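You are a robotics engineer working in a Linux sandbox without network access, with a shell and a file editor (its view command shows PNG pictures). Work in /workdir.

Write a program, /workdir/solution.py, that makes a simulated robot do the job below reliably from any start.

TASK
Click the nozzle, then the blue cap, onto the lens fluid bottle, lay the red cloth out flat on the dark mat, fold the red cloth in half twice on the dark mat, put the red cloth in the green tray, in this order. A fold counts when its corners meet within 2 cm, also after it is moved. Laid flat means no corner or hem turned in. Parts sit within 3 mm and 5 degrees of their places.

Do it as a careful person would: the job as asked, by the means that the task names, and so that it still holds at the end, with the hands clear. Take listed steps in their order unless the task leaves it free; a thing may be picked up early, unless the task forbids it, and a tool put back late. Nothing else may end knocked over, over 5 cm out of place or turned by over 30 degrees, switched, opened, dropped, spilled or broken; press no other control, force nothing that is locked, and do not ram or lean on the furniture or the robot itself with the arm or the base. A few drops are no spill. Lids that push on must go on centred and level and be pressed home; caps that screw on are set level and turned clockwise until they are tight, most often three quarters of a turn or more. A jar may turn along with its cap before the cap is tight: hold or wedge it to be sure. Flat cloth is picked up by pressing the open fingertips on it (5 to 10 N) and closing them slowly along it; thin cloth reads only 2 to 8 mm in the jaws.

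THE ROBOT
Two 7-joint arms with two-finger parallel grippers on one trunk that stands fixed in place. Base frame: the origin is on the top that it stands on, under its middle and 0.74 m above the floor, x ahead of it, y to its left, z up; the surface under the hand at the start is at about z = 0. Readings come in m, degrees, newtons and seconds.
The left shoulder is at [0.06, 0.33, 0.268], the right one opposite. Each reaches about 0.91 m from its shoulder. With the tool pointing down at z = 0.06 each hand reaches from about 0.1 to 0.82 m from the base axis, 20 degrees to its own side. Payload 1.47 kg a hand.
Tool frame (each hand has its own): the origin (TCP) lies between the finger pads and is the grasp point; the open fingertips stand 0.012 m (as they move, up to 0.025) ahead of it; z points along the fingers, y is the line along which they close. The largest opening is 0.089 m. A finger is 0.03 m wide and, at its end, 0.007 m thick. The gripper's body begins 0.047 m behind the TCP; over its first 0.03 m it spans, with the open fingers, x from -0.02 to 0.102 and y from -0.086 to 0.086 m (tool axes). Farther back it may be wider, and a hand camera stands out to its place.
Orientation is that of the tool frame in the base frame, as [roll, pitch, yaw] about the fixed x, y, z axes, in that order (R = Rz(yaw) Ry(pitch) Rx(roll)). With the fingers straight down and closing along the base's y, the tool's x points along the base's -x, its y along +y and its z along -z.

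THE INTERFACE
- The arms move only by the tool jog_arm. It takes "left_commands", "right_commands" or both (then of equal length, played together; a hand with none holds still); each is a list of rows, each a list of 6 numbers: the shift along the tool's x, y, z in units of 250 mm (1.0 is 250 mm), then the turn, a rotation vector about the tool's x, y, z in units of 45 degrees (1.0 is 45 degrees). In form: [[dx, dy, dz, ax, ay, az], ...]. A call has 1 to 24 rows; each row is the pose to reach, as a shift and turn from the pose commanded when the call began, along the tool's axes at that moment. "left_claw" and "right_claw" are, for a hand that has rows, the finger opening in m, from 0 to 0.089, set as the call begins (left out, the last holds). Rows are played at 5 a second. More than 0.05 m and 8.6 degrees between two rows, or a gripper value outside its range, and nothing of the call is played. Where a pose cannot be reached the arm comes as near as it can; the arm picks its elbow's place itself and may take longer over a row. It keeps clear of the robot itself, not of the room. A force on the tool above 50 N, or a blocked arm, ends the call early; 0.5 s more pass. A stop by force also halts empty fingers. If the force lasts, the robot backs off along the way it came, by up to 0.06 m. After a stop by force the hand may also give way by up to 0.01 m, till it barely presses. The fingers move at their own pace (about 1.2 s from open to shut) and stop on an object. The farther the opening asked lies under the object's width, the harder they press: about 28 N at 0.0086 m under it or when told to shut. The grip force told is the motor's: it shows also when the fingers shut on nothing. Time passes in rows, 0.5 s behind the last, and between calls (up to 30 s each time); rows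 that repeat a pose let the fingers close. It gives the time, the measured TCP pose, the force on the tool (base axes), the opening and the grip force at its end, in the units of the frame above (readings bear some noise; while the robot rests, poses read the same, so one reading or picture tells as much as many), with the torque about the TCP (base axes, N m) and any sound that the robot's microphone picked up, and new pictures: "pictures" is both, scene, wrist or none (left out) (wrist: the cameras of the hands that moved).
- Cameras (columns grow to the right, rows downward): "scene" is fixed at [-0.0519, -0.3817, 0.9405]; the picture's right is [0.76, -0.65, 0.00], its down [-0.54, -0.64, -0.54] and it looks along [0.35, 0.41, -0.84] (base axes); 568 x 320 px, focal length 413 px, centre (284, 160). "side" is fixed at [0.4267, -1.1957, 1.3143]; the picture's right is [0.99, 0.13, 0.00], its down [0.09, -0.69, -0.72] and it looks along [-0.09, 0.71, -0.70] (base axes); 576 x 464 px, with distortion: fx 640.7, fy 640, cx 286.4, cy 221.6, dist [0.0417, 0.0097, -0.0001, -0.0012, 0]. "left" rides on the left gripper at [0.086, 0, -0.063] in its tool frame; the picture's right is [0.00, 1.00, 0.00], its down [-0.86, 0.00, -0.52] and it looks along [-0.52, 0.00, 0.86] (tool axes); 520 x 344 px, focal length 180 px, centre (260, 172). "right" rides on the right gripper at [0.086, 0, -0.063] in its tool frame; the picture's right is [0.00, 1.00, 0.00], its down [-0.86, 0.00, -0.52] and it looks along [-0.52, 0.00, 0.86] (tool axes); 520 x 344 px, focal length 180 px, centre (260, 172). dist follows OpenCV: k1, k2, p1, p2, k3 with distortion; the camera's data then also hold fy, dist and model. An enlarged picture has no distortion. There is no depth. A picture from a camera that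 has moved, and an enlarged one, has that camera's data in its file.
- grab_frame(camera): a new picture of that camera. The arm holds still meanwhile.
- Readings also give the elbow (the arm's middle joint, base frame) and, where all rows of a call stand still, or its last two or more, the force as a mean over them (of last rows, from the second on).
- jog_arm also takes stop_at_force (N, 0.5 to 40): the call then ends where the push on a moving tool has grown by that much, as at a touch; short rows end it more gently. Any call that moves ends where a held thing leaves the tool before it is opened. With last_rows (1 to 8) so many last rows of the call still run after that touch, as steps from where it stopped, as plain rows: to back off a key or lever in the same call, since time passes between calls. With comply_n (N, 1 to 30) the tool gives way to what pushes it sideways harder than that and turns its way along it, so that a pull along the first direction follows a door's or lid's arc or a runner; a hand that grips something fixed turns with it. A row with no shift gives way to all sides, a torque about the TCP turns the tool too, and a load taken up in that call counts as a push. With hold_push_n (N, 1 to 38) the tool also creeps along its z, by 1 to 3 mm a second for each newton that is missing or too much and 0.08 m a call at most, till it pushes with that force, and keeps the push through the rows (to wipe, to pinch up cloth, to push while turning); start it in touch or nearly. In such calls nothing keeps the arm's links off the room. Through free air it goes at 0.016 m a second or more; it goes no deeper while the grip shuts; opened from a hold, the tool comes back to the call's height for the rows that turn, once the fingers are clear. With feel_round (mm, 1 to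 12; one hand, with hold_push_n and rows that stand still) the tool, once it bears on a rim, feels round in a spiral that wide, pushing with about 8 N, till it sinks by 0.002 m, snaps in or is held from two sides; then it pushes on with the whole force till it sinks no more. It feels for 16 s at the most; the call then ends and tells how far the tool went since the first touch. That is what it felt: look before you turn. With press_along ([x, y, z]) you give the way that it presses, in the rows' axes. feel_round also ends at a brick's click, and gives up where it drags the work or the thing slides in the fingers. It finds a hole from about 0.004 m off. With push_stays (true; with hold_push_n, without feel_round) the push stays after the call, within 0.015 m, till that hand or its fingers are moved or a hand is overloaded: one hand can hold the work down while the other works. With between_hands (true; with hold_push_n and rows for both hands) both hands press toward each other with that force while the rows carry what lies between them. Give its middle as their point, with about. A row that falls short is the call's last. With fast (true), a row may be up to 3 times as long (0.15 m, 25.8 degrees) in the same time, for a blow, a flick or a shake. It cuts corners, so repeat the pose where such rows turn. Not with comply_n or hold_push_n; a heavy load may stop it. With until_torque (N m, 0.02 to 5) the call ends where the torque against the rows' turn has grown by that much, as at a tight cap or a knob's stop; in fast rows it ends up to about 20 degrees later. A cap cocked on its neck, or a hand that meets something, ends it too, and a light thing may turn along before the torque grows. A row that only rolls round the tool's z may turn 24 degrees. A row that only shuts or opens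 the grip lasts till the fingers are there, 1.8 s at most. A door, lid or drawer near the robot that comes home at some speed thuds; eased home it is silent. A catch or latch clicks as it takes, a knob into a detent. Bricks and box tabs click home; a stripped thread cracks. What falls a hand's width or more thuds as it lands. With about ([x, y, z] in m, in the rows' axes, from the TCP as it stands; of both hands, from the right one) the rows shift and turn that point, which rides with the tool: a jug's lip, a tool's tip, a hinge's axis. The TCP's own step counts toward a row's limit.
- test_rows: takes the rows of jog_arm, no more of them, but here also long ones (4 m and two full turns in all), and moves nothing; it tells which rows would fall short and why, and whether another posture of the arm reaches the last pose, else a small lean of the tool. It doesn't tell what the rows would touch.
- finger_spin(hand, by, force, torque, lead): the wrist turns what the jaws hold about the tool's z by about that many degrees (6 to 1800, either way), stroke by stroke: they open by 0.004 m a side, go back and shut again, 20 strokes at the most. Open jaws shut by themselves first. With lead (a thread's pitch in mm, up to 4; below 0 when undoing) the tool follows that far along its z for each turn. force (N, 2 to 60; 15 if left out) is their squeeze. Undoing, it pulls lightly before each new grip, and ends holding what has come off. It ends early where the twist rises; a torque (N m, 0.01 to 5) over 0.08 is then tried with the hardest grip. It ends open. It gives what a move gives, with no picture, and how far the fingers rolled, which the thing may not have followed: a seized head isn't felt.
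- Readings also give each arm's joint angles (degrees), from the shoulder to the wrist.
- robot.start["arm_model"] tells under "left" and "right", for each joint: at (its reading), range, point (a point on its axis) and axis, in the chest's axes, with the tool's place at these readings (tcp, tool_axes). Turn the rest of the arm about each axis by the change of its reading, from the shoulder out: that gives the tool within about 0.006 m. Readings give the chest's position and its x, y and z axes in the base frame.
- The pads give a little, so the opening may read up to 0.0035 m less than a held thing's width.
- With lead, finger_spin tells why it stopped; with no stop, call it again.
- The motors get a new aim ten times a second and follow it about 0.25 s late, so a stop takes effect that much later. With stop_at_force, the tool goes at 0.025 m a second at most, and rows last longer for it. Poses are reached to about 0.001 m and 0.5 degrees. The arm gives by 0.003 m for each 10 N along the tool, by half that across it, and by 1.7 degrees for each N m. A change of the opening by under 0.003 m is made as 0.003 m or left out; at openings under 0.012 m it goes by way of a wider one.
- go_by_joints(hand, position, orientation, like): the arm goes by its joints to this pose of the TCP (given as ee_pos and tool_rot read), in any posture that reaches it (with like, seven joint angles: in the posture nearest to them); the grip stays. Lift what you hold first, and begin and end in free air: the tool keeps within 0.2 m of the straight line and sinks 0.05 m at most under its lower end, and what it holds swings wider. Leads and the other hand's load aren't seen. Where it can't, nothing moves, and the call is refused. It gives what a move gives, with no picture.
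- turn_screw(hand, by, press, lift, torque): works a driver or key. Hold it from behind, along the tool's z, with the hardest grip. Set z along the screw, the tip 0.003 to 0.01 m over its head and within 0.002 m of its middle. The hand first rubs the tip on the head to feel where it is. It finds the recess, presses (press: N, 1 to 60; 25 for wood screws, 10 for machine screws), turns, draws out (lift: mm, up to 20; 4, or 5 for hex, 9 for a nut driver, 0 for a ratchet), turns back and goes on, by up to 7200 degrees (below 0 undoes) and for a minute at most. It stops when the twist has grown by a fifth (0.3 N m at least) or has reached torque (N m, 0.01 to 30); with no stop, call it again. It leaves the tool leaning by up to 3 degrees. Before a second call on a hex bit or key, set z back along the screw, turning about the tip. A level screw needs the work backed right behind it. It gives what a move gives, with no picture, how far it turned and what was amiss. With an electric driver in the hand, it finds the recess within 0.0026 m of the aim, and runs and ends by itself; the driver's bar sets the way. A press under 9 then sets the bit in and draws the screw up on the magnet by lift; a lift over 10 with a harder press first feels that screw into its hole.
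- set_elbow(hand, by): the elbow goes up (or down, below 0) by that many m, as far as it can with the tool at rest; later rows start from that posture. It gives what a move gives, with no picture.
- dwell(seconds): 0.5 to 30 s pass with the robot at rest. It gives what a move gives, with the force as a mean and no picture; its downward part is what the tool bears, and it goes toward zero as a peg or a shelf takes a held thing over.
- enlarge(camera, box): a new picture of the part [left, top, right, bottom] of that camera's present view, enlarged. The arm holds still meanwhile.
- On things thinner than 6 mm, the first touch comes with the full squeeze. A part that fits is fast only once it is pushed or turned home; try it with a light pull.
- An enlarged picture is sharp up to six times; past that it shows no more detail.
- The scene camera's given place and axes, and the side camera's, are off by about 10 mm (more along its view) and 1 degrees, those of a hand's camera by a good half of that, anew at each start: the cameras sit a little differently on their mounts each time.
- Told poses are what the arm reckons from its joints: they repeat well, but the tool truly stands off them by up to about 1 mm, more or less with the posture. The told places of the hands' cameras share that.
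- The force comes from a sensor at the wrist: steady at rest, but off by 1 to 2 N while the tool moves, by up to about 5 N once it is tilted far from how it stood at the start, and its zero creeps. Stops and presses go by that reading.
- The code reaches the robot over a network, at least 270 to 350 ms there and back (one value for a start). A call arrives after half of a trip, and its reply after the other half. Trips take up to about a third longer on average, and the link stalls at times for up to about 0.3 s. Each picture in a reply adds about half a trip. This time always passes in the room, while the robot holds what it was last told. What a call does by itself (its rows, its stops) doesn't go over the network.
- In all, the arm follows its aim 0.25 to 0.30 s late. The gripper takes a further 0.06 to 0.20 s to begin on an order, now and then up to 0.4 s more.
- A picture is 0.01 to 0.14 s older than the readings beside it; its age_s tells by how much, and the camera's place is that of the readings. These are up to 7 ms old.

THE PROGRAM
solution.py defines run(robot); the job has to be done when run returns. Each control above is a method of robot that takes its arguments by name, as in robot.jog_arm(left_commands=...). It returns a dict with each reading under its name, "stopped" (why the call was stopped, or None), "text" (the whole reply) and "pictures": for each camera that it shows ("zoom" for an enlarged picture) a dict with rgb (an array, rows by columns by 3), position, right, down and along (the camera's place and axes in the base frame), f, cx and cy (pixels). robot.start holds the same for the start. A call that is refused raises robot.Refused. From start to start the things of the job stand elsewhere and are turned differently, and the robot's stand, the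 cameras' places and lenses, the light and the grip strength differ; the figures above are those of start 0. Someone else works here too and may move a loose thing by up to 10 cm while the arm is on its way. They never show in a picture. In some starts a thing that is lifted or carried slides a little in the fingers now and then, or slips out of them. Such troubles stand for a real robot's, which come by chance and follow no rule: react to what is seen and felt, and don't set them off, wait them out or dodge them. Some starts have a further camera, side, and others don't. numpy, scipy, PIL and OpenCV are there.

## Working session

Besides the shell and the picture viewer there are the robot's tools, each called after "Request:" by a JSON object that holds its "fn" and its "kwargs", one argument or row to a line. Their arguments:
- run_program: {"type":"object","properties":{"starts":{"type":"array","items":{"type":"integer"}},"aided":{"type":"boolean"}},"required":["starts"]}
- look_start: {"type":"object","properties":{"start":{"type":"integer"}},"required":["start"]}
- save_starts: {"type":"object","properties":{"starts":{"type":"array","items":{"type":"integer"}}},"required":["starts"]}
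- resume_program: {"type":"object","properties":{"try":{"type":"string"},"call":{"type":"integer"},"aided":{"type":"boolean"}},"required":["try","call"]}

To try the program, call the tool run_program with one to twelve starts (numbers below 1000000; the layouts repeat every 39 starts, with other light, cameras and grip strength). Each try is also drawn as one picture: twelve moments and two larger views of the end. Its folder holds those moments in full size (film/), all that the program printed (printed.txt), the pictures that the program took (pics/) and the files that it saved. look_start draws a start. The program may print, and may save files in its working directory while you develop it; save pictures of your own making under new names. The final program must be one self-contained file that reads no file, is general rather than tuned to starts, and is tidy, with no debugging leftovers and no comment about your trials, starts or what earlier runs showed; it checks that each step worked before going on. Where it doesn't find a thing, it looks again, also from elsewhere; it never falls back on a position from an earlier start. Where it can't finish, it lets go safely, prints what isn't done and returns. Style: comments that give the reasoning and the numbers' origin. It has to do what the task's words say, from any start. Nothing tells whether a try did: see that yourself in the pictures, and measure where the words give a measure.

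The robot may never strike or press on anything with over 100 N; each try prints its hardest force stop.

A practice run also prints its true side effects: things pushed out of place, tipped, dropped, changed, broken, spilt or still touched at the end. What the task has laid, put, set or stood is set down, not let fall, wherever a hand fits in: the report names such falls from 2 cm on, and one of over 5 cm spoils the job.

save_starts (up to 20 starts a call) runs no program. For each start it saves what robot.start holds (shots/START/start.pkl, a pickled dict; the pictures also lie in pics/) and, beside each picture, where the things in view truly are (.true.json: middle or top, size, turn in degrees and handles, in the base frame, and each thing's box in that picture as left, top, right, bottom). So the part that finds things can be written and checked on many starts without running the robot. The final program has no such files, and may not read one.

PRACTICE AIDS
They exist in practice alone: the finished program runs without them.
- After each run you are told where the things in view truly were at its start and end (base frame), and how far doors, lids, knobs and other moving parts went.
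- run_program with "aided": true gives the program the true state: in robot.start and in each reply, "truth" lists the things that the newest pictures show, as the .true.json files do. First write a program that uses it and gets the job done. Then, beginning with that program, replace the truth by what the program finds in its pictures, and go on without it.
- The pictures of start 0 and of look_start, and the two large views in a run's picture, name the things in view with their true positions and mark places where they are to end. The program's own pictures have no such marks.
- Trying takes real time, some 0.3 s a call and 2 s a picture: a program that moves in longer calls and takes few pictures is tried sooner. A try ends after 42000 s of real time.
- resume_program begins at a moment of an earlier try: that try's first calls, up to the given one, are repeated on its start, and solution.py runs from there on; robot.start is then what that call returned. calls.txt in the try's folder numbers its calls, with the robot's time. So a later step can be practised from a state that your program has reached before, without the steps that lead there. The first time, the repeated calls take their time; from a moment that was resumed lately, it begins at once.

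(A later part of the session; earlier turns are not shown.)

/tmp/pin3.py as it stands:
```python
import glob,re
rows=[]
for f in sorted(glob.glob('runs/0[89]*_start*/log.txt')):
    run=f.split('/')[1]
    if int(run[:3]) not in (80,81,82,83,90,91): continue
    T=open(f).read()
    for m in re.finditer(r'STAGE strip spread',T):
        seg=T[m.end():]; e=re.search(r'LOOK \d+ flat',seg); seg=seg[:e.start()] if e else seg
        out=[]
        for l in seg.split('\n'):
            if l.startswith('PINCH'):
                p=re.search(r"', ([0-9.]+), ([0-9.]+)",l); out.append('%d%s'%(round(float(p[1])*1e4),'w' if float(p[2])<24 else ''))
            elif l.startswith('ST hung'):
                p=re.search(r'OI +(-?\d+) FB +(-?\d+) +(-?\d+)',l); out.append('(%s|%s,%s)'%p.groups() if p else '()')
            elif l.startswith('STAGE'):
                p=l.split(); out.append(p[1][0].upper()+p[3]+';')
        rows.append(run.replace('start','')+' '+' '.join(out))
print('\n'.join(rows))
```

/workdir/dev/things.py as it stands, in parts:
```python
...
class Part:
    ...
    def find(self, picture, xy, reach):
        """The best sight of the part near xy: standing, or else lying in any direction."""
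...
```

```bash
cd /workdir && python3 /tmp/j7.py | cut -c1-200; python3 /tmp/pin3.py | tail -42
```

```text
090_start17 c 115 tilt 35 gy 39 yaw 70 r 0.32 az -22 flange r 0.18 az -23 [-91, 59, 90, 167, -105, 49, 157] [-98, 63, 109, 166, -76, 60, 143] 
090_start21 c 115 tilt 35 gy 37 yaw 70 r 0.34 az -24 flange r 0.20 az -27 [88, 28, -66, 175, -25, -48, 127] [93, -13, -48, 156, 118, -22, -11] 
090_start27 c 110 tilt 35 gy 36 yaw 65 r 0.33 az -20 flange r 0.19 az -16 [-95, 66, 83, 166, -115, 47, 149] [-104, 66, 104, 167, -83, 54, 134] 
090_start28 c 130 tilt 35 gy 45 yaw 85 r 0.27 az -44 flange r 0.18 az -72 [9, -19, 48, 173, -36, 17, 176] [37, -34, 31, 173, -13, 37, 159] 
090_start28 c 130 tilt 35 gy 3 yaw 85 r 0.27 az -44 flange r 0.19 az -72 [173, 54, -84, 168, 68, 32, 107] [175, 51, -85, 169, 64, 32, 112] SHORT
090_start29 c 115 tilt 35 gy 37 yaw 70 r 0.37 az -33 flange r 0.23 az -41 [105, 27, -68, 171, -17, -36, 134] [177, 21, -142, 175, -25, -9, 131] SHORT
090_start29 c 115 tilt 35 gy 4 yaw 70 r 0.37 az -33 flange r 0.23 az -41 [137, 49, -76, 157, 132, 24, 17] [165, 23, -104, 163, 97, 1, 37] 
090_start30 c 120 tilt 35 gy 38 yaw 75 r 0.25 az -38 flange r 0.13 az -64 [44, -16, 0, 173, -34, 27, 149] [54, -32, -2, 171, -21, 49, 142] 
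090_start32 c 125 tilt 35 gy 36 yaw 80 r 0.31 az -35 flange r 0.19 az -54 [151, 32, -79, 167, 84, 7, 72] [175, 54, -108, 170, 54, 39, 94] 
090_start34 c 115 tilt 35 gy 46 yaw 70 r 0.29 az -6 flange r 0.15 az 7 [46, -17, -56, 173, -21, 9, 81] [33, -38, -43, 172, -26, 36, 86] 
090_start34 c 115 tilt 35 gy 7 yaw 70 r 0.29 az -6 flange r 0.15 az 7 [46, -18, -56, 173, -22, 11, 82] [34, -38, -45, 171, -27, 37, 86] 
090_start35 c 110 tilt 35 gy 37 yaw 65 r 0.40 az -16 flange r 0.26 az -11 [60, 30, -59, 161, -46, -47, 125] [100, 11, -105, 166, -60, -30, 127] SHORT
090_start35 c 110 tilt 35 gy 4 yaw 65 r 0.40 az -16 flange r 0.26 az -11 [58, 29, -57, 162, -44, -47, 122] [99, 11, -104, 167, -57, -31, 124] SHORT
091_start20 c 105 tilt 35 gy 37 yaw 60 r 0.35 az -16 flange r 0.21 az -7 [-118, -33, 116, 168, -49, -56, 118] [-85, -22, 72, 161, -93, -40, 152] SHORT
091_start20 c 105 tilt 35 gy -123 yaw 60 r 0.35 az -16 flange r 0.22 az -7 [-74, 19, 77, 153, -176, 8, 53] [-115, 11, 114, 150, -154, -14, 33] 
091_start22 c 130 tilt 35 gy 47 yaw 85 r 0.23 az -25 flange r 0.11 az -51 [42, -18, -13, 172, -29, 34, 140] [48, -33, -12, 169, -22, 55, 137] 
091_start3 c 135 tilt 35 gy 36 yaw 90 r 0.38 az -41 flange r 0.29 az -59 [130, 32, -62, 162, 36, -10, 129] [163, 39, -90, 164, 42, 8, 125] 
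091_start3 c 135 tilt 35 gy 86 yaw 90 r 0.38 az -41 flange r 0.29 az -59 [130, 32, -62, 162, 36, -10, 128] [164, 39, -91, 165, 43, 8, 124] 
091_start31 c 125 tilt 35 gy 36 yaw 80 r 0.31 az -34 flange r 0.18 az -52 [-22, -15, 54, 170, -60, 2, 174] [29, -30, 17, 174, -20, 26, 141] 
091_start31 c 125 tilt 35 gy -103 yaw 80 r 0.31 az -34 flange r 0.19 az -52 [37, -8, -7, 166, -82, 14, 10] [52, -29, -12, 172, -45, 32, -22] 
091_start33 c 120 tilt 35 gy 38 yaw 75 r 0.33 az -16 flange r 0.19 az -17 [-98, 80, 84, 168, -117, 66, 151] [-99, 82, 104, 167, -89, 75, 146] 
091_start33 c 120 tilt 35 gy -108 yaw 75 r 0.33 az -16 flange r 0.19 az -17 [20, 2, -6, 150, -169, -2, 78] [132, 8, -122, 145, -160, -24, 68] 
091_start34 c 115 tilt 35 gy 29 yaw 70 r 0.29 az -6 flange r 0.15 az 7 [46, -17, -58, 174, -26, 6, 84] [35, -39, -46, 171, -29, 37, 88] 
091_start34 c 115 tilt 35 gy -116 yaw 70 r 0.29 az -6 flange r 0.15 az 7 [45, -17, -56, 174, -23, 7, -98] [33, -38, -44, 171, -26, 37, -94] 
091_start35 c 110 tilt 35 gy 36 yaw 65 r 0.40 az -16 flange r 0.26 az -11 [61, 32, -60, 161, -47, -50, 126] [96, 13, -101, 166, -60, -33, 128] SHORT
091_start36 c 105 tilt 35 gy 37 yaw 60 r 0.46 az -25 flange r 0.31 az -22 [51, 24, -36, 153, -35, -33, 118] [54, 4, -40, 160, -34, -20, 111] 
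091_start36 c 105 tilt 35 gy -129 yaw 60 r 0.46 az -25 flange r 0.32 az -23 [-16, 20, 34, 134, -162, 5, 54] [-37, 10, 54, 137, -157, -3, 51] 
091_start37 c 140 tilt 35 gy 37 yaw 95 r 0.30 az -41 flange r 0.22 az -69 [162, 41, -71, 170, 68, 6, 121] [176, 44, -82, 172, 53, 15, 135] SHORT
091_start37 c 140 tilt 35 gy -87 yaw 95 r 0.30 az -41 flange r 0.22 az -69 [47, -8, 3, 168, -88, 27, 48] [59, -27, 1, 172, -56, 37, 21] 
091_start38 c 145 tilt 35 gy 37 yaw 100 r 0.28 az -45 flange r 0.23 az -75 [173, 49, -74, 170, 62, 16, 137] [175, 42, -79, 173, 41, 11, 155] SHORT
091_start38 c 145 tilt 35 gy -84 yaw 100 r 0.29 az -45 flange r 0.23 az -75 [46, -9, 14, 168, -79, 31, 52] [58, -28, 11, 173, -51, 38, 30] 
075_start1/ 180 ('0.0019', '28.1', '0.0019', '27.6') ('29', 'True', '17.1')
075_start16 90 ('0.0025', '3.9', '0.0019', '28.1') ('11', 'True', '11.0')
075_start19 94 ('0.0024', '3.9', '0.0019', '28.0') ('13', 'True', '8.9')
075_start2/ 88 ('0.0021', '27.8', '0.0021', '27.6') ('21', 'True', '5.9')
075_start7/ 94 ('0.0021', '27.8', '0.0021', '28.0') ('17', 'True', '2.3')
080_start1/ 178 ('0.0019', '27.8', '0.0024', '3.0') ('21', 'False', '14.4')
080_start10 90 ('0.0019', '28.0', '0.0019', '27.9') ('22', 'True', '11.0')
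080_start7/ 176 ('0.0021', '28.1', '0.0021', '27.6') ('17', 'True', '6.4')
082_start12 178 ('0.0021', '27.5', '0.0021', '28.2') ('20', 'True', '6.4')
082_start2/ 92 ('0.0021', '27.9', '0.0021', '28.1') ('20', 'True', '5.6')
082_start23 86 ('0.0022', '27.7', '0.0022', '28.4') ('19', 'True', '14.9')
090_start35 88 ('0.002', '27.9', '0.002', '28.3') ('33', 'False', '12.4')
091_start22 180 ('0.002', '28.1', '0.0024', '5.6') ('16', 'True', '16.3')
081_7 29 (12|6,4) P16; 31 (10|13,-2) P15; 31 (7|12,1) P12; 31 (5|14,-4) P11; 31 (6|14,-2) T10;
081_8 32w (11|4,0) P15; 28 (10|4,-1) P11; 28 (10|11,-2) P11; 44w (11|10,1) P16; 28 (9|8,1) T11;
081_9 32w (13|-6,0) P26; 27 (15|5,4) P26; 27 (13|-2,-2) P19; 27 (15|-1,-2) P23; 27 (12|-1,-3) T20;
082_11 19 35w (22|-6,-8) P33; 29 (15|1,3) P24; 29 (12|5,4) P17; 29 (10|5,2) P20; 35w (11|1,-2) T13; 16 (10|9,-3) T17; 19 (11|0,-3) T15;
082_12 16 23 36w (15|14,8) P45; 29 (9|18,10) P41; 29 (7|18,8) P43; 29 (6|19,7) T22; 29 (8|11,3) T23; 0w T23; 0w T22;
082_13 36w (5|3,1) P13; 32 (5|3,0) T8;
082_19 36w (6|15,13) P21; 29 (4|10,3) P13; 32 (1|16,1) P15; 29 (3|12,0) T11;
082_2 15 25 36w (14|1,-12) P73; 29 (14|32,-8) P69; 25 (33|56,-8) P77;
082_22 24 40w (11|15,19) P24; 29 (6|9,6) P16; 29 (8|3,3) T13;
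082_23 22 29 (2|6,-9) P23; 32 (0|21,5) P18; 29 (1|21,2) T13;
082_25 40w (10|21,20) P43; 40w (8|29,18) P37; 32 (4|21,16) P32; 32 (3|23,13) P31; 40w (5|20,14) T13;
082_3 15 27 (7|-9,3) P19; 30 (5|-8,2) P22; 42w (4|-6,-2) P16; 34w (4|-7,0) P18; 46w (7|-6,-6) P17; 46w (4|-2,-2) T9; 19 (1|-6,-5) T7; 0w T7; 0w T7; 0w T7; 0w T8;
082_4 29w (8|-8,-2) P16; 29 (-0|-6,-3) T11;
082_5 39w (16|11,4) P74; 32 (8|12,1) P75; 32 (10|12,2) T59;
082_6 24 48w (9|17,-1) P17; 44w (10|23,-3) P16; 48w (8|19,-5) P19; 44w (11|27,-3) P20; 32 (11|16,-8) T20; 0w T20; 0w T20; 0w T20;
083_11 32w (13|-1,2) P24; 45w (12|-2,1) P21; 32 (10|-1,5) P11; 45w (9|-1,-0) T14;
083_26 43w (4|-8,-8) P12; 29 (-2|-8,-5) T11;
083_5 23 44w (10|35,22) P34; 39w (12|35,14) P31; 28 (10|24,11) P26; 32 (6|27,9) P27; 28 (9|22,9) T26; 28 (9|13,3) T17;
083_7 21 23 29 (8|-6,-9) P10; 31 (6|-6,1) T9;
083_9 25 32w (12|-9,1) P28; 27 (8|4,11) P22; 27 (9|-1,2) T15;
090_17 40w (6|-3,-7) P14; 26 (5|-1,-1) P9; 26 (3|7,0) T8;
090_21 28w (12|12,8) P21; 28 (3|4,8) T10;
090_27 40w (8|-6,-12) P19; 27 (3|-6,-1) P18; 40w (5|1,-2) T11;
090_28 36w (8|19,14) P23; 26 (5|6,13) P16; 33 (5|11,8) P34; 33 (3|7,14) P18; 33 (5|9,8) T15;
090_29 37w (13|5,5) P20; 28 (8|6,6) P20; 32 (9|8,6) P30; 39w (10|13,16) P26; 32 (7|11,7) P17; 32 (6|11,0) T11;
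090_30 20 20 20 27 (36|-22,36) P65;
090_32 20 27 (3|4,4) P8; 31 (0|4,2) T10;
090_33 20 20 20 97w A6;
090_34 29 (13|-11,-2) P18; 29 (14|-8,0) P31; 45w (19|-17,-11) P29; 32 (14|-15,-7) P32; 38w (16|-9,-12) P26; 29 (15|-13,-9) P35;
090_35 
090_35 28 (8|12,-1) P22; 28 (6|15,2) P51; 28 (4|25,-2) P40; 28 (4|16,0) P55; 32 (3|24,0) T20;
091_20 31w (14|5,-0) P27; 29 (8|4,6) P17; 29 (8|-0,3) T13;
091_22 15 20 20 24 A11; 24 24 24 24w A17; 24 29w (31|-19,7) P61;
091_3 34w (8|11,-1) P20; 46w (6|8,6) P18; 27 (6|5,4) P16; 27 (4|7,-0) T20;
091_31 36w (11|17,7) P17; 27 (6|12,12) P19; 27 (6|10,11) T17;
091_33 33w (14|4,8) P16; 29 (8|6,11) P14; 29 (11|6,7) T17;
091_34 38w (9|-9,-9) P23; 29 (11|-10,-5) P18; 29 (13|-8,-1) T14;
091_35 24 28 (27|-26,-37) P59;
091_35 16 16 24 28 (51|18,6) P63;
091_36 20 29 (2|-15,-17) P25; 29 (1|-18,-14) P24; 29 (2|3,6) P11; 29 (3|3,7) T10;
091_37 23 36w (5|-9,-13) P17; 29 (1|8,9) P13; 40w (7|13,11) T17;
091_38 20 32w (2|5,8) P15; 40w (0|10,14) P21; 40w (4|10,15) P18; 28 (2|9,11) P17; 28 (2|13,11) T16;
```

```bash
cd /workdir && cat > /tmp/tilt.py <<'E'
import glob,re,collections,numpy as np
D=collections.defaultdict(list)
for f in sorted(glob.glob('runs/0[89]*_start*/log.txt')):
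    T=open(f).read()
    for m in re.finditer(r'PACKET room (\S+) Place\(middle=array\(\[(.*?)\]\), course=(-?\d+), face=(-?\d), tilt=(\d+), floor=([0-9.]+),',T):
        seg=T[m.end():]; seg=seg[:seg.find('LOOK')]
        h=re.search(r'ST hung +way +(-?\d+) +(-?\d+) +(-?\d+) +(-?\d+) .*ptp +(\d+)',seg); e=re.search(r'ST free +way +(-?\d+) +(-?\d+) +(-?\d+) +(-?\d+) .*ptp +(\d+) spread +(\d+)',seg)
        if e and h and int(h[5])<25: D[(m[4],m[5],m[6])].append([int(x) for x in e.groups()]+[int(h[5])])
for k,v in sorted(D.items()):
    v=np.array(v); print(k,len(v),np.median(v,axis=0),'way ptp',np.percentile(np.ptp(v[:,:4],axis=1),(25,50,75)))
E
python3 /tmp/tilt.py
```

```text
('-1', '35', '0.0') 32 [ 3.   0.  -3.   1.  16.5 18.  16. ] way ptp [4.75 7.   9.25]
('1', '20', '0.0') 2 [ -9.5  37.5 -14.  -14.   14.   53.   15.5] way ptp [51. 52. 53.]
('1', '20', '0.004') 3 [ 0.  5. -2. -4. 13. 16. 13.] way ptp [7.5 8.  9.5]
('1', '35', '0.0') 6 [ 0.5  5.5 -3.  -3.  17.  18.  14. ] way ptp [ 8.25  9.5  10.75]
('1', '35', '0.004') 10 [-0.5  3.5 -1.  -2.  13.  13.5 12.5] way ptp [5.25 7.   7.  ]
('1', '5', '0.004') 3 [ 0.  5. -3. -3. 13. 17.  8.] way ptp [ 7.   7.  11.5]
```

```bash
cd /workdir; cat dev/r42.py dev/r43.py dev/r44.py
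```

```text
RESUME='082_start5'
def experiment(fo,closed,s):
    b=fo.bench; shape=fo.view_strip(closed); e=heading(azimuth(closed)-90); V.now.update(s)
    ORDER[2]=sorted(range(4),key=lambda k:((shape.C[k,:2]-shape.middle)@e<0,shape.C[k,2]))
    fo.fold_again(shape,closed); shape=fo.view_packet(); result(fo,shape,'packet')
    for k in s.get('n',''):
        fo.move_packet(shape,'left',fo.places_on_mat() if k=='m' else fo.places_past_rim()); shape=fo.view_packet(); result(fo,shape,'packet')
    if s.get('tray'): fo.move_packet(shape,'right',fo.places_in_tray()); shape=fo.view_packet(); result(fo,shape,'tray')
RESUME='082_start5'
def experiment(fo,closed,s):
    b=fo.bench; shape=fo.view_strip(closed); e=heading(azimuth(closed)-90); V.now.update(s)
    ORDER[2]=sorted(range(4),key=lambda k:((shape.C[k,:2]-shape.middle)@e<0,shape.C[k,2]))
    def lay_packet(grip,place):
        hang,lay,_=fo.packet_path(grip,place); fo.carry(hang,speed=0.1,turn=25,rest=3)
        way=heading(place.course); turn,end=wrap(place.course+90-bearing(grip)),place.middle+way*0.088; o=end-way*0.28
        P=lambda x,z,u=0,dt=0: swung(grip,o+way*x+left_of(way)*u,z,turn+dt,0,40)['left']
        def st(tag,grab=True):
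            if grab: b.robot.grab_frame(camera='scene')
            C=np.array(b.robot.truth['red cloth']['own_corners'])[ORDER[0]]; f=lambda v:' '.join('%4.0f'%(1000*x) for x in v); a=b.measured('left'); tip=a.p+FINGERTIP*a.R[:,2]
            LOG('ST %-8s hand %s | way %s | u %s | z %s'%(tag,f([(tip[:2]-o)@way,tip[2]]),f((C[:,:2]-tip[:2])@way),f((C[:,:2]-tip[:2])@left_of(way)),f(C[:,2])))
        if s.get('pics'): b.move({'right':Pose((0.27,0.0),0.10,-10,(15,45))})
        def pic(name,x): snap(b,'right',np.append(o+way*x-left_of(way)*0.02,0.035),5,name=name) if s.get('pics') else None
        for start,*segs in s['T']:
            b.move({'left':[P(start[0]/2+0.06,0.23),P(*start)]},speed=0.15,rest=5,pictures='scene'); st('hung',False)
            for mode,*path in segs:
                if mode in 'nf': b.play({'left':[P(*p) for p in path]},pictures='scene',**(dict(fast=True) if mode=='f' else {}))
                else: b.move({'left':[P(*p) for p in path]},speed=0.12 if mode=='s' else 0.012,pictures='scene')
                st('  '+mode,False)
        raise Failed('done')
    fo.lay_packet=lay_packet
    try: fo.fold_again(shape,closed)
    except Failed: pass
UNTIL=900; ASSEMBLE=True
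```

```bash
cd /workdir && cat dev/res.py; echo ------; cat dev/res2.py; for r in 090_start30 090_start33 090_start32 091_start35 091_start22 082_start2 082_start12 083_start7; do echo $r $(grep -B3 -m1 "LOOK.* strip" runs/$r/log.txt | grep -o "real[0-9]*" | tail -1) $(grep -m1 "LOOK.* strip" runs/$r/log.txt | cut -c1-120); done; head -5 runs/091_start35/calls.txt | cut -c1-300; ls tools; cat tools/res.sh 2>/dev/null
```

```text
import glob,os
def resume(robot):
    t=robot.start['time']; run=None
    for d in sorted(glob.glob('/workdir/runs/'+RESUME+'*')):
        if os.path.exists(d+'/calib.pkl') and any(abs(float(l.split()[1])-t)<5 and int(l.split()[0])==CALLS.get(d.split('start')[-1]) for l in open(d+'/calls.txt') if l[0].isdigit()): run=d
    b=Bench(Spy(robot)); b.mounts,mid,yaw,size=pickle.load(open(run+'/calib.pkl','rb')); r=b.room; r.mat=Rectangle(mid,yaw,size)
    b.note(b.robot.grab_frame(camera='scene')); T=b.robot.truth
    s=int(run.split('start')[-1])%39
    for f in glob.glob(f'/workdir/shots/{s}/pics/*.true.json'):
        for q in json.load(open(f))['things']: T.setdefault(q['name'],q)
    r.tray=Rectangle(T['green tray']['centre'][:2],T['green tray']['yaw'],(0.222,0.222)); r.things['bottle']=np.array(T['lens fluid bottle']['centre'][:2]); r.things['cloth']=np.array(T['red cloth']['centre'][:2])
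    b.parking['left']=Pose((0.26,max(0.48,mid[1]+0.36)),0.28,10); V.rng=np.random.default_rng(time.time_ns()%10**9); LOG('RESUMED',run); return b
def own(w,tag,hands=HANDS,zoom=True):
    b=w.bench
    for h in hands:
        pic=b.picture(h)
        DATA.append(dict(tag=tag,n=COUNT[0],pic=pic.data,mount=b.mounts[h],truth=b.robot.truth['red cloth'],hand=h,aim={k:(p.p,p.yaw,p.lean) for k,p in b.aim.items()}))
        im=b.robot.enlarge(camera=h,box=[160,170,360,302])['pictures']['zoom']['rgb'] if zoom else pic.rgb
        SHOT[0]+=1; cv2.imwrite(f'o_{SHOT[0]:02d}{tag}_{h[0]}.jpg',im[:,:,::-1])
SHOT=[0]
------
import glob,os,re
def resume(robot):
    run='/workdir/runs/'+RESUME; log=open(run+'/log.txt').read()
    b=Bench(Spy(robot)); r=b.room
    l=[l for l in log.split('\n') if l.startswith('CALIB')][-1]; b.mounts=eval(l[l.index('{'):],{'array':np.array}); mid=np.array(re.findall(r'\[([^\]]*)\]',l)[0].split(),float); r.mat=Rectangle(mid,0,(.45,.5))
    l=[l for l in log.split('\n') if l.startswith('TRAY')][0]; r.tray=Rectangle(np.array(re.findall(r'\[([^\]]*)\]',l)[0].split(),float),float(l.split(']')[1].split()[0]),(.222,.222))
    b.note(b.robot.grab_frame(camera='scene')); T=b.robot.truth; s=int(run.split('start')[-1])%39
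    for f in glob.glob(f'/workdir/shots/{s}/pics/*.true.json'):
        for q in json.load(open(f))['things']: T.setdefault(q['name'],q)
    r.things['bottle']=np.array(T['lens fluid bottle']['centre'][:2]); r.things['cloth']=np.array(T['red cloth']['centre'][:2])
    b.parking['left']=Pose((0.26,max(0.48,mid[1]+0.36)),0.28,10); V.seed=0
    f=[l for l in log.split('\n') if l.startswith('FOLD1')]
    return b,heading(float(f[0].split()[1])-90)
def pop():
    L=[l for l in open('/workdir/queue.txt') if l.strip()]; open('/workdir/queue.txt','w').writelines(L[1:]); return eval('dict(%s)'%L[0]),L[0].strip()
def run(robot):
    b,closed=resume(robot); spec,text=pop(); LOG('SPEC',text); print(text); fo=Folder(b)
    try: experiment(fo,closed,spec)
    except Exception: LOG("EXC", traceback.format_exc()); print("BUG")
    finish(b)
090_start30 real2252 LOOK 15 strip call 316 t 630.8 area 0.524 open 0.51 top 0.009 sides [146. 299. 149. 292.] miss [-0. 2. 3. 0.] d [295,
090_start33 real998 LOOK 6 strip call 133 t 281.2 area 0.524 open 0.52 top 0.007 sides [147. 296. 148. 294.] miss [2. 2. 2. 0.] d [291, 5, 2
090_start32 real932 LOOK 5 strip call 117 t 247.9 area 0.519 open 0.51 top 0.008 sides [146. 296. 148. 293.] miss [2. 3. 2. 0.] d [289, 7, 2
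091_start35 real823 LOOK 7 strip call 292 t 498.8 area 0.526 open 0.51 top 0.01 sides [148. 295. 147. 299.] miss [ 2. 2. -1. 3.] d [296, 4
091_start22 real847 LOOK 6 strip call 308 t 502.9 area 0.523 open 0.51 top 0.013 sides [299. 147. 302. 147.] miss [16. 0. 6. 9.] d [10, 2
082_start2 real1963 LOOK 19 strip call 420 t 900.0 area 0.527 open 0.51 top 0.025 sides [147. 300. 147. 297.] miss [3. 2. 6. 0.] d [20, 287,
082_start12 real1798 LOOK 20 strip call 451 t 892.5 area 0.528 open 0.51 top 0.021 sides [147. 296. 148. 301.] miss [ 1. -1. 6. 1.] d [20,
083_start7 real1642 LOOK 9 strip call 206 t 423.2 area 0.534 open 0.51 top 0.011 sides [147. 302. 151. 297.] miss [-0. 4. 4. 1.] d [5, 29
1 3.2 s go_by_joints
2 9.7 s go_by_joints
3 10.0 s grab_frame
4 12.7 s go_by_joints
5 13.2 s grab_frame
after.py
armgap.py
c0.py
chain.py
chk.py
common.py
crop.py
drawn.py
dry.py
dry2.py
dry3.py
dry4.py
dry5.py
dry6.py
dry7.py
ears.py
ed.py
f1.py
f1b.py
f2.py
f2b.py
ff2.py
flatfeat.py
flow.py
good.py
grid.py
grips.py
lag.py
last.sh
lay.py
ld.py
mesh.py
mont.py
names.py
nips.py
par.py
phase.py
pinches.py
pk.py
pk2.py
plan.py
pre.py
prot.py
pz.py
seq.py
sheet.py
st.sh
steps.py
t_cal.py
t_cal2.py
t_m.py
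t_mat.py
t_plan.py
tent.py
tips.py
top.py
trans.py
tries.py
vs.py
ways.py
wg.py
```

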